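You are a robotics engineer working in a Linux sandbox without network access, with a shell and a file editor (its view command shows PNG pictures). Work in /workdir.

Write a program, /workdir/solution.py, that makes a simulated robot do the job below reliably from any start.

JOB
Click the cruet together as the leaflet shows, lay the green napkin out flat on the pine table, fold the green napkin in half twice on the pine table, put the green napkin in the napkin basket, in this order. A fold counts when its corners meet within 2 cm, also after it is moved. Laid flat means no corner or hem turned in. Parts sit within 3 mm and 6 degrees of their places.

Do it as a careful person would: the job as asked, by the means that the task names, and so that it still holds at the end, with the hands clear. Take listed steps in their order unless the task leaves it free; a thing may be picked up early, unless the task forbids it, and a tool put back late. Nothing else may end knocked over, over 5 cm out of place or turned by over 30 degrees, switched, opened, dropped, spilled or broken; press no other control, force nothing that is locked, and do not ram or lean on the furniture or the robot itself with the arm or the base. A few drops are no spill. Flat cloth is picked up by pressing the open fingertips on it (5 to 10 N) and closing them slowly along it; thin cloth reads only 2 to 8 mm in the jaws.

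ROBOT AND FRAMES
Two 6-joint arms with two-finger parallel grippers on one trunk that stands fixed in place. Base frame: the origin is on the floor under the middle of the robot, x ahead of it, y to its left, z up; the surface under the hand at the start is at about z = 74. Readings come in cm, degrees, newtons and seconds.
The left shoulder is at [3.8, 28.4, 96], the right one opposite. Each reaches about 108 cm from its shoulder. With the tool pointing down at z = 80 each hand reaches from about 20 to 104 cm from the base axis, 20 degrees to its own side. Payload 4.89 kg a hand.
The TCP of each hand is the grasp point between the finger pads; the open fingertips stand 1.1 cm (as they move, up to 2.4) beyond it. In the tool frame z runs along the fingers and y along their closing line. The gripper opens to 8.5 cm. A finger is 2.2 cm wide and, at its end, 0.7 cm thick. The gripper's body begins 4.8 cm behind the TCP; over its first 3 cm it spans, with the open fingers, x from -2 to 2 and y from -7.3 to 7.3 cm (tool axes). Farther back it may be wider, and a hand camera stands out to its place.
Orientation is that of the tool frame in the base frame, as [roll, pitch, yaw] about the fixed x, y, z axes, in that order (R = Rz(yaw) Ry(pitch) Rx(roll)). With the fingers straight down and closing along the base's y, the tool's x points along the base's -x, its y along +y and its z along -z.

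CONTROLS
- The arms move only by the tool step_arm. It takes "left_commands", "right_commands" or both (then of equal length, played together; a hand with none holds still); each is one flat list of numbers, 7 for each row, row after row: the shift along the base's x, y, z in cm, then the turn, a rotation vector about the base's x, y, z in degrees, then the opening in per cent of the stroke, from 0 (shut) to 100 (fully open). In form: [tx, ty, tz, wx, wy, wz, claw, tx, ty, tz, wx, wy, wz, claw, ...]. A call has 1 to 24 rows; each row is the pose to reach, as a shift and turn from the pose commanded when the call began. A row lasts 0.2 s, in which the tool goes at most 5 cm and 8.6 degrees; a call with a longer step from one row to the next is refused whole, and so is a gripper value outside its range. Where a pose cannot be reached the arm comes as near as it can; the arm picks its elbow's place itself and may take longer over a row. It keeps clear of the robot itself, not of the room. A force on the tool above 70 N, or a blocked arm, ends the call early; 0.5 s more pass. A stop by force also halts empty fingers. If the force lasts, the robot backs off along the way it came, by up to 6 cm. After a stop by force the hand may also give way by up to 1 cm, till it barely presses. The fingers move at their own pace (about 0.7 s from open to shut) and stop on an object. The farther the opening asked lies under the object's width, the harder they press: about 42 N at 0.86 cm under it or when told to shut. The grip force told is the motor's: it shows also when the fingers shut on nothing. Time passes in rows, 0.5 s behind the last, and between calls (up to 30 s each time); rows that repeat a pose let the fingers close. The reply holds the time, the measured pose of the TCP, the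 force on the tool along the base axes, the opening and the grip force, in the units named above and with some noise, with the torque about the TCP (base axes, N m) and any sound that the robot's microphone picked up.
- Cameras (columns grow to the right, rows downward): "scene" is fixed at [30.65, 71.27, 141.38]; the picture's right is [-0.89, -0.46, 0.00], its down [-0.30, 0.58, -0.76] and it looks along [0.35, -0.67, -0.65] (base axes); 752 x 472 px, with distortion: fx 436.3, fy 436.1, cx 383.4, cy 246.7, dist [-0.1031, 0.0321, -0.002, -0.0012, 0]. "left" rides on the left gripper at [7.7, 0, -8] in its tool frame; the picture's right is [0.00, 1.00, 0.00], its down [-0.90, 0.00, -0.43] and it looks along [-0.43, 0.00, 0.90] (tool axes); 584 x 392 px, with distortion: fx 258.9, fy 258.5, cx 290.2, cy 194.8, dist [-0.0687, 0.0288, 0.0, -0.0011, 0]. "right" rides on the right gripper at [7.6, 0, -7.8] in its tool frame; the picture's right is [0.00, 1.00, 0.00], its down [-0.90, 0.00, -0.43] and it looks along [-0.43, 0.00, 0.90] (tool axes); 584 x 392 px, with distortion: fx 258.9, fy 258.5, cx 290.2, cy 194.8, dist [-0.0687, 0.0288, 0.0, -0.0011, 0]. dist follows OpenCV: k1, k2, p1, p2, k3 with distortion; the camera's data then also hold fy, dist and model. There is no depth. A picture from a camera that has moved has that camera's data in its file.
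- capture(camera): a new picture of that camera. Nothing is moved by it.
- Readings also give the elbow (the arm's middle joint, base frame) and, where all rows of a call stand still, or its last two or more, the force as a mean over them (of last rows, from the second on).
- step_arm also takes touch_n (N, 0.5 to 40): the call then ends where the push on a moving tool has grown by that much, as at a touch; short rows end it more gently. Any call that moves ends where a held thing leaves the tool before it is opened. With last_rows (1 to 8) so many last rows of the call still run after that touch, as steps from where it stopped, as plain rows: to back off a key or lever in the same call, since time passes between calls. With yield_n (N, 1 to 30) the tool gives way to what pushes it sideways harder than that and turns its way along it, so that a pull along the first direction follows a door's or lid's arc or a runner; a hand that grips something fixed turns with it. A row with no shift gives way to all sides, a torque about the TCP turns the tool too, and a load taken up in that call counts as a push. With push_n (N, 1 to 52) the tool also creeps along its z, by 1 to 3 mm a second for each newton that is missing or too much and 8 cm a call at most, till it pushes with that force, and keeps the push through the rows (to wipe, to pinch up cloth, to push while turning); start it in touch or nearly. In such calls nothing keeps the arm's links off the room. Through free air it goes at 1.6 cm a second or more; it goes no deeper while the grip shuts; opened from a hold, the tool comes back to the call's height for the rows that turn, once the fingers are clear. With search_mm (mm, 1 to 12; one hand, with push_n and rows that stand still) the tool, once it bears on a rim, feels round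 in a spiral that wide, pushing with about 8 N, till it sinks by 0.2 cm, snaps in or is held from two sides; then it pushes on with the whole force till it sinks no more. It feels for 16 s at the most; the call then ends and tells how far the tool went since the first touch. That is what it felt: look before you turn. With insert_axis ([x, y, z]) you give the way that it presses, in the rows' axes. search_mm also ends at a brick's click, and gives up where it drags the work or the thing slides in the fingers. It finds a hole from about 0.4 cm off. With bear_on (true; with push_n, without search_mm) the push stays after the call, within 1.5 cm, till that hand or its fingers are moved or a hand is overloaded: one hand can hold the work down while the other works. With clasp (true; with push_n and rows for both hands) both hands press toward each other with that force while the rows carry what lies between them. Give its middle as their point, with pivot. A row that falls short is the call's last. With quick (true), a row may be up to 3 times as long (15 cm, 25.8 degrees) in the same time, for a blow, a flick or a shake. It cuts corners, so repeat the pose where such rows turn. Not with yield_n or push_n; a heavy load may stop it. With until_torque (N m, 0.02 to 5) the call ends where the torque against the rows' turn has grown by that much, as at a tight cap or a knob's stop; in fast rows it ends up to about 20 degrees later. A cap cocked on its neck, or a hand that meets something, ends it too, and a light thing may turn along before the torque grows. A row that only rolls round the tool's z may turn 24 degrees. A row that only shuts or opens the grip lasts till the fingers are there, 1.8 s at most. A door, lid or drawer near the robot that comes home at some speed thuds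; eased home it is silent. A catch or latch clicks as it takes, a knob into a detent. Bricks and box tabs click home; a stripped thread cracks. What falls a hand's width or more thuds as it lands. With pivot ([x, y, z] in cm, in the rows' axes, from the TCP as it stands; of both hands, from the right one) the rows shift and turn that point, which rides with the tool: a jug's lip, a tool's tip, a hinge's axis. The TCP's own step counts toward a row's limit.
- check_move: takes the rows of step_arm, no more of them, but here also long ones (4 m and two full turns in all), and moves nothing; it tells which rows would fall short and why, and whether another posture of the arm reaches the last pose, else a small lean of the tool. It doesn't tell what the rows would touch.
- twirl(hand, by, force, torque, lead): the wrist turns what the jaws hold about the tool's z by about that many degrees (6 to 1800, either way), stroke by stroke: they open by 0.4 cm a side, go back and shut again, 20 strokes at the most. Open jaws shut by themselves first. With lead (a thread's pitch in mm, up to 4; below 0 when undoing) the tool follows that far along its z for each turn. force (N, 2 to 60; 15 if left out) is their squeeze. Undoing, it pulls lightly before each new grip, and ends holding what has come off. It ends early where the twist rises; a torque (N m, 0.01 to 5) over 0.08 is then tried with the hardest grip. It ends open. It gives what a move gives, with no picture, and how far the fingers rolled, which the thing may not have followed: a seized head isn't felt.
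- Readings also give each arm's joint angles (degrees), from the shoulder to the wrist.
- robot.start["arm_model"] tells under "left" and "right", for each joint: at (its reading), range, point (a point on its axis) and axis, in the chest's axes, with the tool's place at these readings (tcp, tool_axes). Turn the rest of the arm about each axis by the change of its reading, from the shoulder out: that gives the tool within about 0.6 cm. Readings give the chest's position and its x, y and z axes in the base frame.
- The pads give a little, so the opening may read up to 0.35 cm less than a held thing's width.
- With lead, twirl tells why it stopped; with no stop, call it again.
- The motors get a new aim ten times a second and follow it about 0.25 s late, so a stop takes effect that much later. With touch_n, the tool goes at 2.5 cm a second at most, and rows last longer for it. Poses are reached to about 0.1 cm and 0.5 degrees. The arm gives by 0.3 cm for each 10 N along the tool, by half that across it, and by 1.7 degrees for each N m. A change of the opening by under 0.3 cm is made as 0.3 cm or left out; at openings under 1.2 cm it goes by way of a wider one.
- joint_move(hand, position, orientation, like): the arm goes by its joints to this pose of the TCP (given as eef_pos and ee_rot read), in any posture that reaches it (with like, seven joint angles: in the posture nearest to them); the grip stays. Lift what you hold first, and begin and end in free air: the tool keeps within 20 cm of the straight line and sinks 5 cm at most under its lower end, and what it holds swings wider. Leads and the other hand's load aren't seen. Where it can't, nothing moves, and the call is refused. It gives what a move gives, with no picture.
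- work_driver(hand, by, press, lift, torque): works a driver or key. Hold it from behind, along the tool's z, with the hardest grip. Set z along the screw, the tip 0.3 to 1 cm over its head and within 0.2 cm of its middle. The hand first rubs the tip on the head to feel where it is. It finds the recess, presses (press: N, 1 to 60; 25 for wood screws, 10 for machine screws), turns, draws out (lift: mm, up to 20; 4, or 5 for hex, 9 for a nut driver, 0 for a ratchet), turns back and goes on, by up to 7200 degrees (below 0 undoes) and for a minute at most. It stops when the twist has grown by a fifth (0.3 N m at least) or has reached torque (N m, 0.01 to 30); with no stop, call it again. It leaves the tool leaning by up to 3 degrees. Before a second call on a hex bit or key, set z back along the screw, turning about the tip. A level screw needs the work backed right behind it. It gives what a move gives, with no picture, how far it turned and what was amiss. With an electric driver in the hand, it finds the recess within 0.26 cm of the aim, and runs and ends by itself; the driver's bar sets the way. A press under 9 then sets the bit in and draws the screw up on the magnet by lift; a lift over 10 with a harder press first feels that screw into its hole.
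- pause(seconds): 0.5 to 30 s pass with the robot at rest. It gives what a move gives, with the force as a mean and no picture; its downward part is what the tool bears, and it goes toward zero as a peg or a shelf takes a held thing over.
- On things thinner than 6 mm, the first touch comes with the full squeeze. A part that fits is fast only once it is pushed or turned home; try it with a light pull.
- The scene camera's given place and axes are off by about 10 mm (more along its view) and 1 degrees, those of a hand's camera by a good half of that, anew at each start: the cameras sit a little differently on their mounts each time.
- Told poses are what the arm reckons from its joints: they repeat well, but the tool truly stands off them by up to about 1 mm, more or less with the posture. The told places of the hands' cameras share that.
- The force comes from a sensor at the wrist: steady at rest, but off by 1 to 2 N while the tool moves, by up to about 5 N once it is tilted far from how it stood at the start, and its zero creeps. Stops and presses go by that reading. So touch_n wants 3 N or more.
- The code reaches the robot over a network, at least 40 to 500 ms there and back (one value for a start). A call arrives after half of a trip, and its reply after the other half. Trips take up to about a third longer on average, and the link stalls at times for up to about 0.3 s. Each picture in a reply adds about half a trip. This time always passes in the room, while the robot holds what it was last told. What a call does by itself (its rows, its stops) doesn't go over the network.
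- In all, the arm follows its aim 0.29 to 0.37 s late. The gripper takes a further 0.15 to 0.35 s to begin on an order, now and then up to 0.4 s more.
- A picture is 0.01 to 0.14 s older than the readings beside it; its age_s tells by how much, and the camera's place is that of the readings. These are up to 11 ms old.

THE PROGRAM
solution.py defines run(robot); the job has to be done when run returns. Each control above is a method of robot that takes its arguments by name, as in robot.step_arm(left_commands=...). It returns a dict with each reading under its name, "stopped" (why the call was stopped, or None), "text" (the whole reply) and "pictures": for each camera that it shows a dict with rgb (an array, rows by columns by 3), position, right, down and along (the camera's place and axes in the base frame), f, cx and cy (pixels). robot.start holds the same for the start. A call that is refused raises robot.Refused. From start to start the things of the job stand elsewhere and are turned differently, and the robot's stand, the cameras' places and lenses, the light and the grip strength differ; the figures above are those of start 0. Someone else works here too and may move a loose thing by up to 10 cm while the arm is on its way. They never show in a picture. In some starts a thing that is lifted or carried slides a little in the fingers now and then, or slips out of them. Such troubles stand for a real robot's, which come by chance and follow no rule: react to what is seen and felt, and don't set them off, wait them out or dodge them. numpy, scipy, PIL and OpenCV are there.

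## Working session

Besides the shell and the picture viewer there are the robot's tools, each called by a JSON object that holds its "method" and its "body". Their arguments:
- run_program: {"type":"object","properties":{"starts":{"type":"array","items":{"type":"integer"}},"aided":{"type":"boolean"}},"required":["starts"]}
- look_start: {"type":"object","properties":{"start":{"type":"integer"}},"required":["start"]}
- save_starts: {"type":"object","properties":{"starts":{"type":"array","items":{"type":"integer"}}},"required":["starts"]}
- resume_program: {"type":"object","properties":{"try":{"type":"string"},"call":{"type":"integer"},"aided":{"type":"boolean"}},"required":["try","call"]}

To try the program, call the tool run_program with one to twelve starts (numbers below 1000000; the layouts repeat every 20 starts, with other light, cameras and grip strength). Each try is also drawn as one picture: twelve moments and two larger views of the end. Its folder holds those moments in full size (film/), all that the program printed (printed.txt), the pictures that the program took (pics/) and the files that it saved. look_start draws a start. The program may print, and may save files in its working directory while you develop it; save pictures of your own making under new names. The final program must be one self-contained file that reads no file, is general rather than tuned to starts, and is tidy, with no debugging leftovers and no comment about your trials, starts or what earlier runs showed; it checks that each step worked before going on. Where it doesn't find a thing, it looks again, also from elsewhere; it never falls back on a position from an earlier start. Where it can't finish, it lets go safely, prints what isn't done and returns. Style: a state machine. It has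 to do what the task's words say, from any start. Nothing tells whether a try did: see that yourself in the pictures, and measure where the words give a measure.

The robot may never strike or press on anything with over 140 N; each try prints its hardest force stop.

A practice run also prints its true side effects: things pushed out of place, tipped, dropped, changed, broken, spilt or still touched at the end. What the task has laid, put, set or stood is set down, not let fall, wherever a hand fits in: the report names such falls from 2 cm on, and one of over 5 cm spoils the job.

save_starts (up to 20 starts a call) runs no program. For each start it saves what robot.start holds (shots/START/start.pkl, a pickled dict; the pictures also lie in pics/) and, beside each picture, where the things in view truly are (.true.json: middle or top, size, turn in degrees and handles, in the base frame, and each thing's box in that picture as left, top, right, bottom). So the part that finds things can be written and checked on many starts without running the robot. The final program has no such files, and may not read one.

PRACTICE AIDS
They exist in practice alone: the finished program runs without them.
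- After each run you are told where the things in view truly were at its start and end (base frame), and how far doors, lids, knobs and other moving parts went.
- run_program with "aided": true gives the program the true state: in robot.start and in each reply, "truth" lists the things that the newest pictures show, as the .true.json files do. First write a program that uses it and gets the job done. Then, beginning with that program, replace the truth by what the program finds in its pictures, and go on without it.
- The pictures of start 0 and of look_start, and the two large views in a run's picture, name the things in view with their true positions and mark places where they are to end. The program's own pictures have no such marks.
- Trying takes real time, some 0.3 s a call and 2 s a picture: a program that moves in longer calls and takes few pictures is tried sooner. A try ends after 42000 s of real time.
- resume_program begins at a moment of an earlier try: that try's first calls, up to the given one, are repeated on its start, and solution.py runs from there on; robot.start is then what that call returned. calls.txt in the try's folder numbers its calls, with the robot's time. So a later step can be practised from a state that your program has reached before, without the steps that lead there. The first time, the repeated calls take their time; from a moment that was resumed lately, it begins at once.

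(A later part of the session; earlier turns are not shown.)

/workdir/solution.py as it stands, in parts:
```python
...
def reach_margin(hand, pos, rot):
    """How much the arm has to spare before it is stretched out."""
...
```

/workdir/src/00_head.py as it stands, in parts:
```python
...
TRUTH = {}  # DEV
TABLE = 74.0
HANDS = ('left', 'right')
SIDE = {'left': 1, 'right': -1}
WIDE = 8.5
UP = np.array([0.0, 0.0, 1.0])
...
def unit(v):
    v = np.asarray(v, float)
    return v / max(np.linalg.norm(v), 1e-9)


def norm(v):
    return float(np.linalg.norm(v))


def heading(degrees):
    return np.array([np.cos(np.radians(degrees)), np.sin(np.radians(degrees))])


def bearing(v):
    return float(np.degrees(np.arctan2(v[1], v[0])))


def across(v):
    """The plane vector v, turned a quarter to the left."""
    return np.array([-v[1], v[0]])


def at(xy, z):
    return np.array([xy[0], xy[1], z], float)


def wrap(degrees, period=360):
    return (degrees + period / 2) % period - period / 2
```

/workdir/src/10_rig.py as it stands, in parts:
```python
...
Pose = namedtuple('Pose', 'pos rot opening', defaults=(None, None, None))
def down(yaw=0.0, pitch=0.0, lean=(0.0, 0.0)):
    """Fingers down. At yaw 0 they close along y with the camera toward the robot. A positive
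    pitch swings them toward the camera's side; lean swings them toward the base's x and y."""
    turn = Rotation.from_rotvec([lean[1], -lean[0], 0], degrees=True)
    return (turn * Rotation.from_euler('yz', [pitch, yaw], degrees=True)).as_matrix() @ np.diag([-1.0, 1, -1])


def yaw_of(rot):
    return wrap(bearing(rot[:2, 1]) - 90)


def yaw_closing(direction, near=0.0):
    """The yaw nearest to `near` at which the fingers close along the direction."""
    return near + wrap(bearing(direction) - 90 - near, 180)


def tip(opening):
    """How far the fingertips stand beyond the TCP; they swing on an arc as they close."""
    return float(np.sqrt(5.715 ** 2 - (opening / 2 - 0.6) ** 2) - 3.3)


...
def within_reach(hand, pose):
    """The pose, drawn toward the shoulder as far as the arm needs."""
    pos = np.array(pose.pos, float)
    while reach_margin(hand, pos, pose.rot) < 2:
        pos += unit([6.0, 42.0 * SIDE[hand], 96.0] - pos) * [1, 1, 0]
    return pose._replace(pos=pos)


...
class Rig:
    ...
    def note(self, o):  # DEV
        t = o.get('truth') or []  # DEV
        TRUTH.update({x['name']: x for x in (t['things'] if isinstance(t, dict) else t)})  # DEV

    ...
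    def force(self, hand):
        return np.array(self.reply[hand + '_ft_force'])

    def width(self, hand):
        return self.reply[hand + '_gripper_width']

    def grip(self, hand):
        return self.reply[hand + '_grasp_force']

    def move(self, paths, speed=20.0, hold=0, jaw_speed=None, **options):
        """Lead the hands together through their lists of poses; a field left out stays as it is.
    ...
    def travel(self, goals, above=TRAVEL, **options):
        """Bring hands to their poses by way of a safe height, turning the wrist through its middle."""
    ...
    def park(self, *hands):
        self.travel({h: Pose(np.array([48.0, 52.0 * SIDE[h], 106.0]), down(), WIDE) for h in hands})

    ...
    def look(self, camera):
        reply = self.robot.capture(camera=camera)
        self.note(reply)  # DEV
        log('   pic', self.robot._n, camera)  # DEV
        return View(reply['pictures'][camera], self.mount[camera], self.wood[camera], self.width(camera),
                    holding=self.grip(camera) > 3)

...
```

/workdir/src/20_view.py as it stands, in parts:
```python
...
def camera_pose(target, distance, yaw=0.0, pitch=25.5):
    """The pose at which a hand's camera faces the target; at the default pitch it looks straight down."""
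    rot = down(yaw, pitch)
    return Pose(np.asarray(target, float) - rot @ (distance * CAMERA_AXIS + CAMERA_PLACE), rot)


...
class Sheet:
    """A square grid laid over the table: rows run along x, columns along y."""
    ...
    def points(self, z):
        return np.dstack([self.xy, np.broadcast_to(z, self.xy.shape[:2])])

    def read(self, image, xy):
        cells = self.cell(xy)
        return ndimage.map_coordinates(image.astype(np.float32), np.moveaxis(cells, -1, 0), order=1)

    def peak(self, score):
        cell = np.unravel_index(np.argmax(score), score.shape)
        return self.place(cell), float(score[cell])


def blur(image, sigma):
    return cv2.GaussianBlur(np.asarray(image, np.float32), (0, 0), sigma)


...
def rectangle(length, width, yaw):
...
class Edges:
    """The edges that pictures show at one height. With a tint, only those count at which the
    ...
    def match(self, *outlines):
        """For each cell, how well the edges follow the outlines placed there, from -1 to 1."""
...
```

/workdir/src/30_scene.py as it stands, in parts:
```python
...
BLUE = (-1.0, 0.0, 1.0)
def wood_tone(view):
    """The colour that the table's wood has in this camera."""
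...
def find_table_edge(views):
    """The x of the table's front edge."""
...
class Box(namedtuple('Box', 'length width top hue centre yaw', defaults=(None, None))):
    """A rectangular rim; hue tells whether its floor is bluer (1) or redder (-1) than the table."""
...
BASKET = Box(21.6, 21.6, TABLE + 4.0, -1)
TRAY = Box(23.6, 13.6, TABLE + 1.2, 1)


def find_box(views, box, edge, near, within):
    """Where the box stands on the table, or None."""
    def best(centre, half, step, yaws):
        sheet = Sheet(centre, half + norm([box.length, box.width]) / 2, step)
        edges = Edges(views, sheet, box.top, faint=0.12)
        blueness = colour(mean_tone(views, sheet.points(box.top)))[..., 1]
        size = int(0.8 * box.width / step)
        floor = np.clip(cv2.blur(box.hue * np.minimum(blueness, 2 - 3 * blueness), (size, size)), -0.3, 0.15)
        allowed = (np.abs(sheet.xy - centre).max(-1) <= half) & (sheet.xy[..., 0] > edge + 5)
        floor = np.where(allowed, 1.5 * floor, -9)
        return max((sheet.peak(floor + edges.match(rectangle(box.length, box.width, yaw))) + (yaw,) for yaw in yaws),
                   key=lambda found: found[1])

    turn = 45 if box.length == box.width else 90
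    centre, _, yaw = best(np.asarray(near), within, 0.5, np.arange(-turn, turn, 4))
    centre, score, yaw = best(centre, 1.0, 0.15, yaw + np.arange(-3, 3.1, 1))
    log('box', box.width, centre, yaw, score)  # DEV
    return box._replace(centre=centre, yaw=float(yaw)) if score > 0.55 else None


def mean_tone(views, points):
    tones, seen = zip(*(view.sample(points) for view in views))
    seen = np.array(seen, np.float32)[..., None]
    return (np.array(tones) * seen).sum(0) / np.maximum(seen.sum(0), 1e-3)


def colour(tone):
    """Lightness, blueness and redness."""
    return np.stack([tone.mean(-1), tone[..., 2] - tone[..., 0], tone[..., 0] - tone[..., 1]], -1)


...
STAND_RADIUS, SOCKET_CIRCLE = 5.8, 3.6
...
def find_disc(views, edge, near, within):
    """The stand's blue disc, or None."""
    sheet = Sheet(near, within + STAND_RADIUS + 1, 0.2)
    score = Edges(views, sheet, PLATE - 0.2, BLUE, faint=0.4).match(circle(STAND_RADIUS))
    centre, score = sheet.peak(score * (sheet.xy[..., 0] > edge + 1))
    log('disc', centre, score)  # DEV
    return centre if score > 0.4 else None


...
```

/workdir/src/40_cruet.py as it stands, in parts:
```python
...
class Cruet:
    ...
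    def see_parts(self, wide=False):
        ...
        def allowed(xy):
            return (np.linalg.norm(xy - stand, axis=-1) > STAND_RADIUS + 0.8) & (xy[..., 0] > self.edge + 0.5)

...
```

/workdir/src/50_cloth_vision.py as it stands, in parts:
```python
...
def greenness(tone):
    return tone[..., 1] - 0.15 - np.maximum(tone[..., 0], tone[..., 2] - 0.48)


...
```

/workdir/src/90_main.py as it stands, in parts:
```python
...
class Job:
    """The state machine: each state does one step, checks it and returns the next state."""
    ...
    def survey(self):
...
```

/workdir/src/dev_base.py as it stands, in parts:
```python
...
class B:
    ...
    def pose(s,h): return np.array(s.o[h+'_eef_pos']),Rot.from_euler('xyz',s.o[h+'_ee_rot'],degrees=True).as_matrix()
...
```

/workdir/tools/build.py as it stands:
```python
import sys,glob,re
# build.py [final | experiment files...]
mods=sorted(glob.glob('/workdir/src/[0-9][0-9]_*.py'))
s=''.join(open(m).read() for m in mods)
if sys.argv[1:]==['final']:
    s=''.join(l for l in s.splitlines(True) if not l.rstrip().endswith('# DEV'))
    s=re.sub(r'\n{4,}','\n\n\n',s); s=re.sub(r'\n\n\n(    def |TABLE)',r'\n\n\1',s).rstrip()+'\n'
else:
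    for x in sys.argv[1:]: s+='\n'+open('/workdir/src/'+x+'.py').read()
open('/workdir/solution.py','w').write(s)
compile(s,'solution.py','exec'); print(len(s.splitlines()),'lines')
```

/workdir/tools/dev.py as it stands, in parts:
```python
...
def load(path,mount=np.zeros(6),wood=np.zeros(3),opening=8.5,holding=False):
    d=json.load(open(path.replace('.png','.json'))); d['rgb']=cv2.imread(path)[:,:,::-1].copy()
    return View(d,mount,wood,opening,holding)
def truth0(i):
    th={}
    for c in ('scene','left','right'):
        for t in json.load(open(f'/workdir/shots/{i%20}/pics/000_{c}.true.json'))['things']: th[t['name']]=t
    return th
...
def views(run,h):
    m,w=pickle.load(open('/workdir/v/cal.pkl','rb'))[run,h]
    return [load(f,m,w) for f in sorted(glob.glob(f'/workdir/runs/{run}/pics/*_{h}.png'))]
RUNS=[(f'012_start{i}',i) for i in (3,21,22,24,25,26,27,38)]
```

View /workdir/v/a.png

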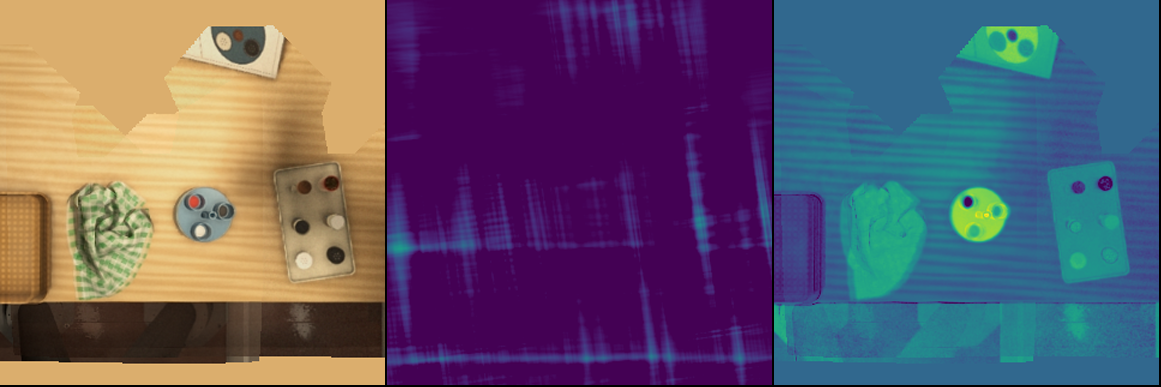

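```bash
cd /workdir && python3 - <<'E'
import re
p='src/30_scene.py'; s=open(p).read()
old=s[s.index("def find_box(views"):s.index("def mean_tone")]
new='''def find_box(views, box, edge, near, within):
    """Where the box stands on the table, or None."""
    def best(centre, half, step, yaws):
        sheet = Sheet(centre, half + norm([box.length, box.width]) / 2, step)
        rims = Edges(views, sheet, box.top, faint=0.12), Edges(views, sheet, box.top, box.hue * np.array(BLUE), 0.1)
        tone, size = mean_tone(views, sheet.points(box.top)), int(0.8 * box.width / step)
        blueness = colour(tone)[..., 1]
        floor = np.minimum(cv2.blur(box.hue * np.minimum(blueness, 2 - 3 * blueness), (size, size)), 0.15)
        floor -= cv2.blur(np.float32(greenness(tone) > 0.08), (size, size))
        allowed = (np.abs(sheet.xy - centre).max(-1) <= half) & (sheet.xy[..., 0] > edge + 5)
        scores = ((sum(rim.match(rectangle(box.length, box.width, yaw)) for rim in rims) / 2 + floor, yaw) for yaw in yaws)
        return max((sheet.peak(np.where(allowed, score, -9)) + (yaw,) for score, yaw in scores), key=lambda found: found[1])

    turn = 45 if box.length == box.width else 90
    centre, _, yaw = best(np.asarray(near), within, 0.5, np.arange(-turn, turn, 4))
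    centre, score, yaw = best(centre, 1.0, 0.15, yaw + np.arange(-3, 3.1, 1))
    log('box', box.width, centre, yaw, score)  # DEV
    return box._replace(centre=centre, yaw=float(yaw)) if score > 0.5 else None


'''
open(p,'w').write(s.replace(old,new))
E
cat > tools/t10.py <<'E'
exec(open('/workdir/tools/dev.py').read())
import re,time
last=[]
def log(*a): last[:]=a
def surv():
    for run,i in RUNS: yield i,[views(run,'left')[1],views(run,'right')[1]]
    for d in sorted(glob.glob('runs/01[34]_start*')):
        ms=[np.array(eval(m)) for m in re.findall(r'mount (\[.*\])',open(d+'/log.txt').read())]
        vs=[load(sorted(glob.glob(f'{d}/pics/*_{h}.png'))[1],m) for h,m in zip(HANDS,ms)]
        for v in vs: v.tone-=np.float32(wood_tone(v))
        yield int(d.split('start')[1]),vs
for i,S in surv():
    T=truth0(i); xe=find_table_edge(S); o=f"{i} edge {xe-(T['pine table']['top'][0]-41):.2f}"; t0=time.time()
    for b,n in ((BASKET,'napkin basket'),(TRAY,'cruet tray')):
        f=find_box(S,b,xe,[xe+25,-10],55); o+=f" {n[-4:]} {last[2]-T[n]['centre'][:2]} {wrap(last[3]-T[n]['yaw']-90,180):.0f} s{last[4]:.2f}"
    print(o,f'{time.time()-t0:.1f}')
E
python3 tools/t10.py
```

```text
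3 edge 0.00 sket [0.15 0.15] 0 s0.87 tray [-0.55  0.3 ] 0 s0.85 5.1
21 edge 0.00 sket [0.25 0.15] 1 s0.72 tray [0.45 0.25] 0 s0.84 5.2
22 edge 0.00 sket [-1.05  0.25] 2 s0.74 tray [0.45 0.45] 0 s0.87 4.7
24 edge 0.25 sket [0.35 0.35] 0 s0.75 tray [0.55 0.5 ] 0 s0.87 3.3
25 edge 0.00 sket [ 0.3  -0.35] 0 s0.85 tray [-0.55  0.25] 0 s0.85 3.1
26 edge 0.00 sket [0.3 0. ] 0 s0.81 tray [-0.4   0.35] 0 s0.90 3.5
27 edge 0.00 sket [ 0.4 -0.4] 0 s0.66 tray [-0.45  0.35] 0 s0.84 5.6
38 edge 0.00 sket [-1.1   0.15] 0 s0.75 tray [-0.4   0.05] 0 s0.78 5.3
0 edge 0.00 sket [ 0.15 -0.3 ] 0 s0.78 tray [-0.6  0.3] 0 s0.88 5.4
23 edge 0.00 sket [0.3 0. ] 0 s0.86 tray [0.35 0.15] 0 s0.88 5.8
0 edge 0.00 sket [0.15 0.15] 0 s0.79 tray [-0.6   0.45] 0 s0.88 5.9
14 edge 0.25 sket [0.3 0. ] 0 s0.87 tray [-0.45  0.2 ] 1 s0.90 4.1
15 edge 0.25 sket [-0.25  0.05] -1 s0.88 tray [-0.4   0.45] 0 s0.87 5.8
3 edge 0.00 sket [0.15 0.15] 0 s0.87 tray [-0.55  0.3 ] 0 s0.85 5.7
4 edge 0.25 sket [0.35 0.15] 0 s0.89 tray [-0.5   0.15] 0 s0.90 5.6
5 edge 0.00 sket [0.3 0.1] 0 s0.83 tray [0.35 0.25] 1 s0.90 4.8
8 edge 0.00 sket [0.3 0.9] 0 s0.67 tray [0.55 0.4 ] -1 s0.81 4.5
9 edge 0.00 sket [-0.35  0.3 ] 0 s0.78 tray [39.1 18.1] 69 s0.78 4.1
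```

```bash
cd /workdir && python3 - <<'E'
p='src/30_scene.py'; s=open(p).read()
old=s[s.index("def find_box(views"):s.index("def mean_tone")]
new='''def in_reach(xy, edge):
    """Whether places lie on the part of the table where the work is done."""
    return (xy[..., 0] > edge + 0.5) & (xy[..., 0] < edge + 42)


def find_box(views, box, edge, near, within):
    """Where the box stands on the table, or None."""
    def best(centre, half, step, yaws):
        sheet = Sheet(centre, half + norm([box.length, box.width]) / 2, step)
        rim = Edges(views, sheet, box.top, BLUE if box.hue > 0 else None, faint=0.12)
        tone, size = mean_tone(views, sheet.points(box.top)), int(0.8 * box.width / step)
        blueness = colour(tone)[..., 1]
        floor = np.minimum(cv2.blur(box.hue * np.minimum(blueness, 2 - 3 * blueness), (size, size)), 0.15)
        floor -= cv2.blur(np.float32(greenness(tone) > 0.08), (size, size))
        allowed = (np.abs(sheet.xy - centre).max(-1) <= half) & in_reach(sheet.xy, edge)
        floor = np.where(allowed, 1.5 * floor, -9)
        return max((sheet.peak(floor + rim.match(rectangle(box.length, box.width, yaw))) + (yaw,) for yaw in yaws),
                   key=lambda found: found[1])

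    turn = 45 if box.length == box.width else 90
    centre, _, yaw = best(np.asarray(near), within, 0.5, np.arange(-turn, turn, 4))
    centre, score, yaw = best(centre, 1.0, 0.15, yaw + np.arange(-3, 3.1, 1))
    log('box', box.width, centre, yaw, score)  # DEV
    return box._replace(centre=centre, yaw=float(yaw)) if score > 0.6 else None


'''
s=s.replace(old,new).replace("TRAY = Box(23.6, 13.6,","TRAY = Box(24.0, 14.0,").replace("sheet.peak(score * (sheet.xy[..., 0] > edge + 1))","sheet.peak(score * in_reach(sheet.xy, edge))")
open(p,'w').write(s)
p='src/40_cruet.py'; s=open(p).read()
s=s.replace("> STAND_RADIUS + 0.8) & (xy[..., 0] > self.edge + 0.5)","> STAND_RADIUS + 0.8) & in_reach(xy, self.edge)")
open(p,'w').write(s)
E
python3 tools/t10.py
```

```text
3 edge 0.00 sket [0.3  0.15] 0 s0.89 tray [-0.1   0.15] 0 s1.01 2.9
21 edge 0.00 sket [0.1 0. ] 0 s0.94 tray [-0.2 -0.1] 0 s1.00 2.9
22 edge 0.00 sket [-0.9  0.1] 0 s0.93 tray [-0.15 -0.15] 0 s1.04 2.9
24 edge 0.25 sket [0.2  0.15] -1 s0.90 tray [-0.1  0. ] 0 s1.06 2.4
25 edge 0.00 sket [ 0.15 -0.35] 0 s0.94 tray [-0.15 -0.05] 0 s1.08 2.0
26 edge 0.00 sket [0.15 0.  ] 0 s0.82 tray [-0.1   0.05] 0 s1.08 2.8
27 edge 0.00 sket [ 0.25 -0.3 ] 0 s0.88 tray [0. 0.] 0 s1.01 2.8
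38 edge 0.00 sket [0.3 0. ] -2 s0.85 tray [0.05 0.05] 0 s1.02 2.0
0 edge 0.00 sket [-0.9  -0.45] 1 s0.77 tray [-0.15  0.  ] 0 s1.06 2.6
23 edge 0.00 sket [0.15 0.  ] 0 s1.00 tray [-0.1  -0.15] 0 s1.06 2.9
0 edge 0.00 sket [-0.9   0.15] 1 s0.79 tray [-0.15  0.  ] 0 s1.07 3.1
14 edge 0.25 sket [0.15 0.1 ] 0 s0.92 tray [-0.  -0.1] 0 s1.09 2.8
15 edge 0.25 sket [-0.25  0.05] 0 s0.95 tray [0.05 0.15] -1 s1.07 2.6
3 edge 0.00 sket [0.3  0.15] 0 s0.89 tray [-0.1   0.15] 0 s1.01 2.7
4 edge 0.25 sket [0.25 0.15] 0 s0.89 tray [-0.05  0.  ] 0 s1.08 3.0
5 edge 0.00 sket [0.  0.1] 0 s0.93 tray [-0.1 -0.2] 0 s1.08 2.6
8 edge 0.00 sket [0.15 0.  ] 0 s0.96 tray [-0.05 -0.05] 0 s0.99 2.2
9 edge 0.00 sket [-0.2   0.15] 0 s0.96 tray [-0.05  0.05] 0 s1.06 2.1
```

```bash
cd /workdir && for s in 0 3 4 5 14 15; do echo == $s; grep -A30 'NAP start' runs/014_start$s/log.txt | grep -v '^#.*w3.3' | cut -c1-260 | tail -n +1 | grep -E 'NAP|PINCH|half|touch_n' ; done; grep 'NAP start' runs/014_start0/log.txt
```

```text
== 0
NAP start [[25.7, 11.0, 1.0], [21.8, 0.1, 0.1], [20.3, 0.3, 3.2], [0.5, 13.8, 0.1]] {'corners': [[47.0, 13.9, 74.1], [50.7, 3.7, 74.1], [68.3, 0.2, 74.1], [70.2, 13.7, 76.4]], 'top_z': 79.2, 'lies_open': 0.38}
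PINCH 0 {'left': 0.16, 'right': 0.2}
#68 t=119.7 l [62.4, 8.99, 109.33] F[-0.3, -5.0, -0.1] w0.16 g42.1 r [62.47, -8.77, 109.45] F[0.4, 5.3, -0.8] w0.2 g42.0 touch_n stopped in row 3 (right hand): the force on the tool changed by as much as  
half 8.73
== 3
NAP start [[25.7, 10.6, 1.0], [21.8, -0.4, 0.1], [20.3, -0.2, 3.2], [0.5, 13.3, 0.1]] {'corners': [[37.0, 13.9, 74.1], [40.7, 3.7, 74.1], [58.3, 0.2, 74.1], [60.2, 13.7, 76.4]], 'top_z': 79.2, 'lies_open': 0.38}
PINCH 0 {'left': 0.17, 'right': 0.0}
PINCH 1 {'right': 0.17}
#78 t=143.1 l [52.48, 12.63, 109.09] F[-0.1, -2.2, 0.0] w0.17 g29.9 r [52.56, -11.31, 109.39] F[-1.1, 2.3, -0.1] w0.17 g29.9 touch_n stopped in row 16 (right hand): the force on the tool changed by as much as 
half 11.72
== 4
NAP start [[25.5, 10.6, 1.0], [21.5, -0.4, 0.1], [20.0, -0.2, 3.2], [0.2, 13.3, 0.1]] {'corners': [[32.0, 3.9, 74.1], [35.7, -6.3, 74.1], [53.3, -9.8, 74.1], [55.2, 3.7, 76.4]], 'top_z': 79.2, 'lies_open': 0.38}
PINCH 0 {'left': 0.16, 'right': 0.0}
PINCH 1 {'right': 0.19}
#78 t=149.9 l [47.67, -1.83, 109.45] F[0.2, -7.2, -0.9] w0.16 g32.3 r [47.71, -16.95, 109.39] F[0.7, 7.0, -0.7] w0.19 g33.1 touch_n stopped in row 2 (right hand): the force on the tool changed by as much as  
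half 7.45
== 5
NAP start [[25.7, 11.7, 1.0], [21.8, 0.7, 0.1], [20.3, 0.9, 3.2], [0.5, 14.4, 0.1]] {'corners': [[37.0, 13.9, 74.1], [40.7, 3.7, 74.1], [58.3, 0.2, 74.1], [60.2, 13.7, 76.4]], 'top_z': 79.2, 'lies_open': 0.38}
PINCH 0 {'left': 0.16, 'right': 0.19}
#68 t=118.2 l [52.58, 9.69, 109.21] F[-0.5, -4.1, 0.4] w0.16 g28.9 r [52.53, -10.72, 109.46] F[-0.1, 4.0, -0.5] w0.19 g28.9 touch_n stopped in row 7 (right hand): the force on the tool changed by as much as  
half 10.04
== 14
NAP start [[25.5, 12.6, 1.0], [21.5, 1.6, 0.1], [20.0, 1.8, 3.2], [0.2, 15.3, 0.1]] {'corners': [[37.0, 13.9, 74.1], [40.7, 3.7, 74.1], [58.3, 0.2, 74.1], [60.2, 13.7, 76.4]], 'top_z': 79.2, 'lies_open': 0.38}
PINCH 0 {'left': 0.17, 'right': 0.2}
#68 t=116.3 l [52.8, 7.7, 109.22] F[-0.6, -0.4, 0.9] w0.17 g36.0 r [52.72, -10.52, 109.39] F[-0.1, 0.8, -0.1] w0.2 g36.4 touch_n stopped in row 3 (right hand): the force on the tool changed by as much as  
half 8.86
== 15
NAP start [[25.5, 11.0, 1.0], [21.5, 0.1, 0.1], [20.0, 0.3, 3.2], [0.2, 13.8, 0.1]] {'corners': [[37.0, 8.9, 74.1], [40.7, -1.3, 74.1], [58.3, -4.8, 74.1], [60.2, 8.7, 76.4]], 'top_z': 79.2, 'lies_open': 0.38}
PINCH 0 {'left': 0.15, 'right': 0.0}
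PINCH 1 {'right': 0.15}
#78 t=140.3 l [52.75, 3.5, 109.34] F[-1.0, -2.3, -0.3] w0.15 g38.0 r [52.81, -13.15, 109.33] F[0.4, 3.1, 0.6] w0.15 g38.3 touch_n stopped in row 3 (left hand): the force on the tool changed by as much as w 
half 8.11
NAP start [[25.7, 11.0, 1.0], [21.8, 0.1, 0.1], [20.3, 0.3, 3.2], [0.5, 13.8, 0.1]] {'corners': [[47.0, 13.9, 74.1], [50.7, 3.7, 74.1], [68.3, 0.2, 74.1], [70.2, 13.7, 76.4]], 'top_z': 79.2, 'lies_open': 0.38}
```

```bash
cd /workdir && ls runs/014_start3 runs/014_start3/film; python3 - <<'E'
import cv2,glob,numpy as np
ims=[]
for s in (0,3,4,5,8,14):
    f=sorted(glob.glob(f'runs/014_start{s}/pics/*_scene.png'))[-1]; im=cv2.imread(f)
    cv2.putText(im,f'{s} {f[-13:]}',(204,74),0,.5,(255,255,0),1); ims.append(im[60:330,200:600])
cv2.imwrite('v/a.png',np.vstack([np.hstack(ims[:3]),np.hstack(ims[3:])]))
E
```

```text
runs/014_start3:
cal.pkl
calls.txt
film
film.png
log.txt
pics
printed.txt
solution.py

runs/014_start3/film:
00_0s.png
01_12s.png
02_26s.png
03_40s.png
04_50s.png
05_66s.png
06_86s.png
07_99s.png
08_112s.png
09_125s.png
10_143s.png
11_143s.png
```

View /workdir/v/a.png

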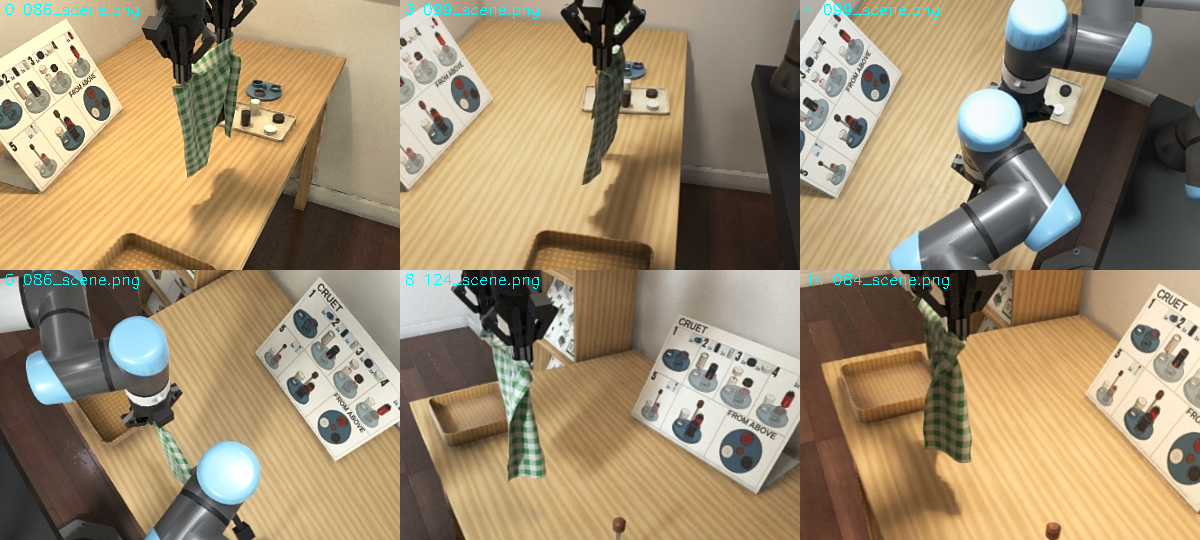

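```bash
cd /workdir && cat > src/60_cloth.py <<'E'


# ---------------------------------------------------------------- handling the napkin

SIZE = 30.0

# still: the way from the point to the finger that stays where it is while the other one closes, or zero.
Pinch = namedtuple('Pinch', 'point yaw still', defaults=(np.zeros(2),))


def tips_at(point, rot, opening=None, width=0.0):
    """The pose that brings the fingertips to a point."""
    return Pose(np.asarray(point, float) - tip(width) * rot[:, 2], rot, opening)


class Hands:
    """Pinches cloth and carries it by the line between the two hands."""

    SPAN = 3.4

    def __init__(self, rig):
        self.rig = rig

    def holds(self, hand):
        return 0.04 < self.rig.width(hand) < 1.2 and self.rig.grip(hand) > 10

    def tips(self, hand):
        pos, rot, _ = self.rig.aim[hand]
        return pos + tip(0) * rot[:, 2]

    def pinch(self, pinches, span=SPAN, force=7, floor=TABLE):
        """Press the open fingertips on the cloth and close them along it. Returns the hands that hold it."""
        rig = self.rig
        rig.travel({h: tips_at(at(p.point, floor + 6), down(p.yaw), span, span) for h, p in pinches.items()},
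                   above=floor + 12)
        rig.move({h: [tips_at(at(p.point, floor + 0.6), down(p.yaw), span, span)] for h, p in pinches.items()}, speed=10)
        rig.move({h: [Pose()] for h in pinches}, hold=2, push_n=force)
        rig.move({h: [Pose(rig.aim[h].pos + at(p.still * (span - 0.55) / 2, 0), None, 0.55)] for h, p in pinches.items()},
                 jaw_speed=3.6, push_n=force)
        rig.move({h: [Pose(opening=0.0)] for h in pinches}, hold=1)
        rig.move({h: [tips_at(at(self.tips(h), floor + 1), down(p.yaw))] for h, p in pinches.items()}, speed=5, hold=1)
        return [h for h in pinches if self.holds(h)]

    def unpinch(self, stills, span=SPAN, force=4):
        """Set the fingertips down and open them along the cloth, which draws the pinched ridge flat."""
        rig = self.rig
        rig.move({h: [tips_at(at(self.tips(h), TABLE + 0.4), down(yaw_of(rig.aim[h].rot)))] for h in stills}, speed=6)
        options = {'push_n': force} if force else {}
        if force:
            rig.move({h: [Pose()] for h in stills}, hold=1, **options)
        rig.move({h: [Pose(rig.aim[h].pos - at(still * span / 2, 0), None, span)] for h, still in stills.items()},
                 jaw_speed=3.6, hold=2, **options)
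        rig.move({h: [Pose(at(rig.aim[h].pos, TABLE + 10))] for h in stills}, speed=12)

    def take_line(self):
        left, right = self.tips('left'), self.tips('right')
        self.centre, self.angle, self.half = (left + right)[:2] / 2, bearing(left - right), norm((left - right)[:2]) / 2
        self.turns = {h: yaw_of(self.rig.aim[h].rot) - self.angle for h in HANDS}
        self.height = left[2] - TABLE

    def lead(self, stations, lean=(0, 0), **options):
        """Move the held line through stations: its middle, its height over the table and its bearing."""
        paths = {h: [] for h in HANDS}
        for centre, height, angle in stations:
            count = 1 + int(abs(angle - self.angle) / 20)
            for share in np.arange(1, count + 1) / count:
                now = [old + share * (np.asarray(new) - old) for old, new in
                       ((self.centre, centre), (self.height, height), (self.angle, angle))]
                for h in HANDS:
                    point = at(now[0] + SIDE[h] * self.half * heading(now[2]), TABLE + now[1])
                    paths[h].append(tips_at(point, down(now[2] + self.turns[h], lean=lean)))
            self.centre, self.height, self.angle = np.asarray(centre, float), height, angle
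        return self.rig.move(paths, **options)

    def stretch(self, length):
        """Draw the held line just taut."""
        self.half = length / 2
        self.lead([(self.centre, self.height, self.angle)], speed=1.5, touch_n=2.5)
        pull = (self.rig.force('right') - self.rig.force('left'))[:2] @ heading(self.angle) / 2
        self.half = norm(self.rig.pos('left') - self.rig.pos('right')) / 2 - 0.1 - 0.05 * max(pull, 0)
E
cat > src/xb.py <<'E'
LAY={(87.5, -20.5, -4): 0, (87.5, -35.5, 134): 1, (82.5, -30.5, -163): 2, (77.5, -20.5, 118): 3, (72.5, -30.5, 33): 4, (77.5, -20.5, 92): 5, (82.5, -25.5, -32): 6, (72.5, -30.5, 107): 7, (92.5, -35.5, -114): 8, (77.5, -35.5, -48): 9, (72.5, -35.5, 63): 10, (72.5, -30.5, -113): 11, (82.5, -25.5, 72): 12, (82.5, -25.5, 90): 13, (77.5, -20.5, -20): 14, (77.5, -25.5, -65): 15, (92.5, -30.5, 60): 16, (82.5, -20.5, -87): 17, (82.5, -15.5, 7): 18, (92.5, -25.5, 46): 19}
def setup(robot):
    import pickle
    job=Job(robot); T=TRUTH; st=job.survey(); lay=LAY[(*T['pine table']['top'][:2],round(T['cruet stand']['yaw']))]
    while st.__name__!='fetch_part': st=st()
    pickle.dump((job.rig.mount,job.rig.wood),open('cal.pkl','wb'))
    n=Hands(job.rig); n.edge=job.edge; n.basket=job.basket; n.middle=job.basket.centre[1]-32; n.o=np.array([n.edge,n.middle]); job.rig.park('right')
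    return job,job.rig,n,lay
def corners(): return np.array(TRUTH['green napkin']['own_corners'])
def report(n,tag):
    t=TRUTH['green napkin']; c=corners()-[n.edge,n.middle,74]
    log('NAP',tag,c.round(1),'top',round(t.get('top_z',0)-74,1),'open',t.get('lies_open'),{k:v for k,v in t.items() if k not in('name','own_corners','centre','size','yaw','tilt','foot_top_z','box','corners','top_z','lies_open')})
def scene(n,tag=None):
    n.rig.note(n.rig.robot.capture(camera='scene')); log('   pic',n.rig.robot._n,'scene')
    if tag: report(n,tag)
def see(n,tag,c=None):
    r=n.rig; c=n.o+[20,0] if c is None else c
    g={h:within_reach(h,camera_pose(at(c,74)+[3,0,0],33,0,15))._replace(opening=WIDE) for h in HANDS}
    away={h:Pose(at(c+[-10,34*SIDE[h]],100),down(),WIDE) for h in HANDS}
    r.travel({'left':g['left'],'right':away['right']}); r.look('left')
    r.travel({'left':away['left'],'right':within_reach('right',camera_pose(at(c,74)+[0,0,0],33,20,0))._replace(opening=WIDE)}); r.look('right')
    r.travel({'right':away['right']})
    report(n,tag); return corners()[:,:2]
def guarded(f):
    def run(robot):
        try: f(robot)
        except Exception as e:
            import traceback; log(traceback.format_exc()); print('ERR',repr(e)[:200])
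    return run
E
cat > src/x10.py <<'E'
X=np.array([1.,0]); Y=np.array([0,1.]); Z2=np.zeros(2)
def grab(n,ps,span=3.4):
    todo=dict(ps)
    for t in range(3):
        ok=n.pinch(todo,span=span+.5*t); log('PINCH',t,{h:n.rig.width(h) for h in todo})
        todo={h:p for h,p in todo.items() if h not in ok}
        if not todo: n.take_line(); return True
        n.unpinch({h:Z2 for h in todo},force=0)
    n.unpinch({h:Z2 for h in HANDS},force=0); return False
def lay(n,way,force,along,slack=1.0):
    o=n.o; n.half-=slack
    n.lead([(n.centre,3,n.angle),(n.centre,22,n.angle),(o+(8 if way>0 else 20)*X,34,90)],speed=18,hold=2)
    n.stretch(29); log('half',n.half); scene(n,'hang')
    if not all(n.holds(h) for h in HANDS): log('LOST')
    if way>0:
        n.lead([(o-4*X,34,90),(o-4*X,5,90)],speed=18,hold=2)
        n.lead([(o+3*X,3,90),(o+29*X,2,90),(o+33*X,1,90)],speed=12)
    else:
        n.lead([(o+42*X,32,90)],lean=(25,0),hold=3)
        n.lead([(o+39*X,28,90)],lean=(20,0),speed=12)
        n.lead([(o+26*X,12,90),(o+14*X,3,90),(o+5*X,1,90)],speed=12)
    scene(n,'held')
    n.unpinch({h:(-SIDE[h]*Y if along else -way*X) for h in HANDS},force=force)
def fold(n,a,b,d,L,span,lean):
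    "a,b: left,right pinch points; d: lay direction"
    yaw=yaw_closing(d)
    ys={'left':yaw,'right':yaw} if abs(yaw)<45 else {'left':yaw_closing(d,-90),'right':yaw_closing(d,90)}
    if not grab(n,{'left':Pinch(a,ys['left']),'right':Pinch(b,ys['right'])},span): return False
    c,an=n.centre,n.angle
    n.lead([(c,L+1,an)],speed=10); n.lead([(c-8*d,L+1,an)],speed=10,hold=3); scene(n,'lifted')
    put(n,c-8*d,d,L,lean); return True
def put(n,c,d,L,lean,z=0):
    an=n.angle
    n.lead([(c+5*d,z+.8*L,an)],speed=10); n.lead([(c+(L+2)*d,z+1.5,an),(c+(L+3)*d,z+1,an)],lean=-lean*d,speed=10,hold=1)
    r=n.rig; r.move({h:[Pose(opening=1.6)] for h in HANDS},hold=2)
    r.move({h:[Pose(r.aim[h].pos-4*r.aim[h].rot[:,2]),Pose(r.aim[h].pos-4*r.aim[h].rot[:,2]+6*UP)] for h in HANDS},speed=8)
@guarded
def run(robot):
    job,r,n,L=setup(robot); var={3:0,5:1,9:2,14:3,15:4,0:5,4:6,8:7}[L]
    along=var in(0,1,2,3,4); force=(4,4,0,2,7,4,4,0)[var]
    c=see(n,'start'); c4=c[3]
    B=c4+((8,-11.2),(11,-12.5),(15,-13.3),(5,-8.6))[var%4]
    if not grab(n,{'left':Pinch(c4+[2.4,-1.6],-80),'right':Pinch(B,-50)}): return
    n.turns={'left':-170,'right':-110}
    lay(n,-1,force,False,1.5)
    for it in range(3):
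        c=see(n,f'lay{it}'); m=c.mean(0)
        sides=[norm(c[i]-c[i-1]) for i in range(4)]
        if it and min(sides)>29 and TRUTH['green napkin']['lies_open']>.97: break
        best=None
        for i in range(4):
            a,b=c[i],c[(i+1)%4]; out=unit(across(b-a)); out=out if out@((a+b)/2-m)>0 else -out
            sc=min(norm(b-a),29.5)+1.5*out[0]
            if best is None or sc>best[0]: best=(sc,a,b,out)
        _,a,b,out=best; way=1 if out[0]>-.5 else -1
        if (a-b)@across(out)*way<0: a,b=b,a
        u=unit(a-b); turn=wrap(bearing(out)-(0 if way>0 else 180))
        log('HEM',a-n.o,b-n.o,out,way,turn)
        if along: ps={'left':Pinch(a-2.4*u-1.3*out,turn,-u),'right':Pinch(b+2.4*u-1.3*out,turn,u)}
        else: ps={'left':Pinch(a-1.3*u-2.4*out,yaw_closing(out,turn-90),-out),'right':Pinch(b+1.3*u-2.4*out,yaw_closing(out,turn+90),-out)}
        ps={h:p._replace(yaw=wrap(p.yaw,180) if abs(p.yaw)>135 else p.yaw) for h,p in ps.items()}
        if not grab(n,ps): return
        lay(n,way,force,along)
    else: c=see(n,'lay3')
    m=c.mean(0); sides=[norm(c[i]-c[i-1]) for i in range(4)]
    if min(sides)<26: return
    mids=[(c[i]+c[i-1])/2 for i in range(4)]; mids.sort(key=lambda p:p[0]); a,b=mids[0],mids[-1]; u=unit(b-a)
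    span=(3.4,2.4)[var%2]; lean=(30,30,0,0)[var%4]
    if not fold(n,a+1.5*u,b-1.5*u,across(u),15,span,lean): return
    fy=n.centre; c=see(n,'fold1'); c=c[np.argsort(c[:,0])]; near,far=c[:2].mean(0),c[2:].mean(0); u=unit(far-near); v=across(u)
    log('GAP1',norm(c[0]-c[1]),norm(c[2]-c[3])); mid=(near+far)/2
    if not fold(n,mid+13.2*v,mid+1.6*v,u,15,span,lean): return
    c=see(n,'fold2'); log('GAP2',max(norm(p-q) for p in c for q in c))
    k=c.mean(0)
    if not grab(n,{'left':Pinch(k+13*u+13*v,yaw_closing(u,-90)),'right':Pinch(k+13*u+1.6*v,yaw_closing(u,90))},3.4): return
    bc=n.basket.centre
    n.lead([(n.centre-5*u,9,n.angle),(n.centre-12*u,21,n.angle),(bc-9*X,21,90)],speed=12,hold=3); scene(n,'over')
    n.lead([(bc-8*X,16,90)],speed=8,hold=2); put(n,bc-10*X,X,14,0,.5)
    c=see(n,'basket',bc); log('GAP3',max(norm(p-q) for p in c for q in c),c-bc)
E
python3 tools/build.py xb x10
```

```text
1194 lines
```

```bash
cd /workdir && cat > tools/mock.py <<'E'
import sys,os,pickle,numpy as np
os.makedirs('/tmp/m',exist_ok=True); os.chdir('/tmp/m')
G={}; exec(compile(open('/workdir/solution.py').read(),'sol','exec'),G); globals().update({k:v for k,v in G.items() if k[0]!='_'})
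class Mock:
    Refused=ValueError
    def __init__(s):
        s.start=pickle.load(open('/workdir/shots/0/start.pkl','rb')); s.o={k:v for k,v in s.start.items()}; s._n=0; s.o['stopped']=None; s.o['text']=''; s.worst={}
    def step_arm(s,**k):
        s._n+=1; s.o=dict(s.o); T=0; P={}
        for h in HANDS:
            if h+'_commands' in k:
                R=np.array(k[h+'_commands']).reshape(-1,7); assert len(R)<=24; T=len(R)*.2+.7
                assert np.linalg.norm(np.diff(np.vstack([np.zeros(3),R[:,:3]]),axis=0),axis=1).max()<=5
                p0=np.array(s.o[h+'_eef_pos']); r0=Rotation.from_euler('xyz',s.o[h+'_ee_rot'],degrees=True)
                for row in R:
                    p=p0+row[:3]; r=Rotation.from_rotvec(row[3:6],degrees=True)*r0; m=reach_margin(h,p,r.as_matrix())
                    if m<.5: s.worst[s._n,h]=(round(m,1),p.round(0).tolist())
                s.o[h+'_eef_pos']=p.round(2).tolist(); s.o[h+'_ee_rot']=r.as_euler('xyz',degrees=True).tolist()
                s.o[h+'_gripper_width']=max(round(row[6]*.085,2),.15); s.o[h+'_grasp_force']=30 if row[6]<1 else 0
        s.o['time']=round(s.o['time']+T,1); return s.o
    def capture(s,camera): s._n+=1; return s.start
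    def pause(s,seconds): return s.o
for edge,by,L in ((51.5,17.5,8),(31.5,6.5,4),(51.5,6.5,3),(36.5,17.5,3)):
    m=Mock()
    def setup(robot):
        job=G['Job'](robot); n=Hands(job.rig); n.edge=edge; n.basket=BASKET._replace(centre=np.array([edge+14,by]),yaw=0); n.middle=by-32; n.o=np.array([edge,n.middle]); return job,job.rig,n,L
    def see(n,tag,c=None):
        q={'start':[[25.7,11],[21.8,0],[20.3,0],[.5,13.5]],'fold1':[[4,-7],[4,-7],[34,-7],[34,-7]],'fold2':[[10,-7]]*4,'lay0':[[34,15],[34,-15],[4,-10],[4,15]]}.get(tag,[[34,15],[34,-15],[4,-15],[4,15]])
        TRUTH['green napkin']={'own_corners':[[*(n.o+p),74] for p in q],'lies_open':1}; return n.o+np.array(q)
    G.update(setup=setup,see=see); G['run'](m); print(edge,by,m._n,m.o['time'],m.worst)
E
python3 tools/mock.py; tail -5 /tmp/m/log.txt | cut -c1-200
```

```text
51.5 17.5 72 133.3 {(7, 'left'): (-1.9, [72.0, -12.0, 110.0]), (8, 'left'): (0.4, [72.0, -8.0, 110.0]), (11, 'left'): (-1.1, [92.0, -0.0, 108.0]), (12, 'left'): (0.1, [91.0, -0.0, 106.0])}
31.5 6.5 74 133.3 {}
51.5 6.5 74 135.9 {(7, 'left'): (-7.5, [72.0, -21.0, 110.0]), (8, 'left'): (-3.1, [72.0, -14.0, 110.0]), (9, 'left'): (-1.2, [72.0, -11.0, 110.0]), (11, 'left'): (-6.6, [92.0, -11.0, 108.0]), (12, 'left'): (-4.9, [90.0, -11.0, 104.0]), (13, 'left'): (0.4, [80.0, -11.0, 92.0]), (19, 'left'): (-3.7, [84.0, -13.0, 82.0]), (20, 'left'): (-3.3, [84.0, -13.0, 77.0]), (21, 'left'): (-3.3, [84.0, -13.0, 77.0]), (22, 'left'): (-4.1, [84.0, -14.0, 77.0]), (23, 'left'): (-4.1, [84.0, -14.0, 77.0]), (24, 'left'): (-4.1, [84.0, -14.0, 77.0]), (25, 'left'): (0.1, [69.0, -15.0, 106.0]), (29, 'left'): (-2.5, [84.0, -11.0, 77.0]), (31, 'left'): (-2.5, [84.0, -11.0, 77.0]), (32, 'left'): (-2.5, [84.0, -11.0, 77.0]), (33, 'left'): (-1.5, [84.0, -9.0, 77.0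]), (34, 'left'): (-2.3, [84.0, -9.0, 84.0]), (35, 'left'): (-0.9, [81.0, -11.0, 86.0]), (42, 'left'): (-1.2, [57.0, -34.0, 92.0]), (44, 'left'): (0.0, [57.0, -32.0, 91.0]), (58, 'left'): (-16.0, [82.0, -19.0, 77.0]), (59, 'left'): (-16.0, [82.0, -19.0, 77.0]), (60, 'left'): (-18.8, [84.0, -19.0, 87.0]), (60, 'right'): (-1.0, [84.0, -31.0, 87.0]), (61, 'left'): (-0.3, [74.0, -19.0, 82.0]), (62, 'left'): (0.3, [74.0, -20.0, 77.0]), (63, 'left'): (0.3, [74.0, -20.0, 77.0]), (64, 'left'): (0.3, [74.0, -20.0, 77.0]), (65, 'left'): (0.3, [74.0, -20.0, 77.0]), (66, 'left'): (0.2, [74.0, -20.0, 77.0])}
36.5 17.5 74 135.5 {(60, 'left'): (-0.4, [69.0, -8.0, 87.0])}
#71 t=129.4 l [45.5, 23.2, 88.08] F[0.0, 0.0, 0.0] w0.15 g30 r [45.5, 11.8, 88.08] F[0.0, 0.0, 0.0] w0.15 g30   ['']
#72 t=132.1 l [57.5, 23.2, 77.88] F[0.0, 0.0, 0.0] w0.15 g30 r [57.5, 11.8, 77.88] F[0.0, 0.0, 0.0] w0.15 g30   ['']
#73 t=133.4 l [57.5, 23.2, 77.88] F[0.0, 0.0, 0.0] w1.6 g0 r [57.5, 11.8, 77.88] F[0.0, 0.0, 0.0] w1.6 g0   ['']
#74 t=135.5 l [57.5, 23.2, 87.88] F[0.0, 0.0, 0.0] w1.6 g0 r [57.5, 11.8, 87.88] F[0.0, 0.0, 0.0] w1.6 g0   ['']
GAP3 42.43 [[20.0, -17.0], [20.0, -47.0], [-10.0, -47.0], [-10.0, -17.0]]
```

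```bash
cd /workdir && python3 - <<'E'
p='src/60_cloth.py'; s=open(p).read()
s=s.replace('''class Hands:''','''def reaching(hand, point, yaw, lean=(0.0, 0.0)):
    """The pose with the shut fingertips at a point, leaning away from the shoulder as far as the arm needs."""
    outward = unit(point[:2] - [6.0, 42.0 * SIDE[hand]])
    poses = [tips_at(point, down(yaw, lean=lean + extra * outward)) for extra in range(0, 41, 2)]
    return next((pose for pose in poses if reach_margin(hand, pose.pos, pose.rot) > 1), poses[-1])


class Hands:''').replace("paths[h].append(tips_at(point, down(now[2] + self.turns[h], lean=lean)))","paths[h].append(reaching(h, point, now[2] + self.turns[h], lean))")
s=s.replace('''        self.half = norm(self.rig.pos('left') - self.rig.pos('right')) / 2 - 0.1 - 0.05 * max(pull, 0)''','''        self.half = norm(self.tips('left') - self.tips('right')) / 2 - 0.1 - 0.05 * max(pull, 0)''')
open(p,'w').write(s)
E
sed -i 's/((51.5,17.5,8),(31.5,6.5,4),(51.5,6.5,3),(36.5,17.5,3))/((51.5,17.5,8),(31.5,16.5,4),(46.5,31.5,0),(36.5,31.5,3))/' tools/mock.py; python3 tools/build.py xb x10; python3 tools/mock.py
```

```text
1201 lines
51.5 17.5 72 133.5 {}
31.5 16.5 74 132.9 {}
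46.5 31.5 74 134.3 {(60, 'left'): (-1.6, [79.0, 6.0, 87.0]), (60, 'right'): (-1.5, [79.0, -6.0, 87.0]), (74, 'right'): (0.5, [67.0, 26.0, 88.0])}
36.5 31.5 74 135.5 {(47, 'right'): (-1.3, [69.0, 13.0, 87.0])}
```

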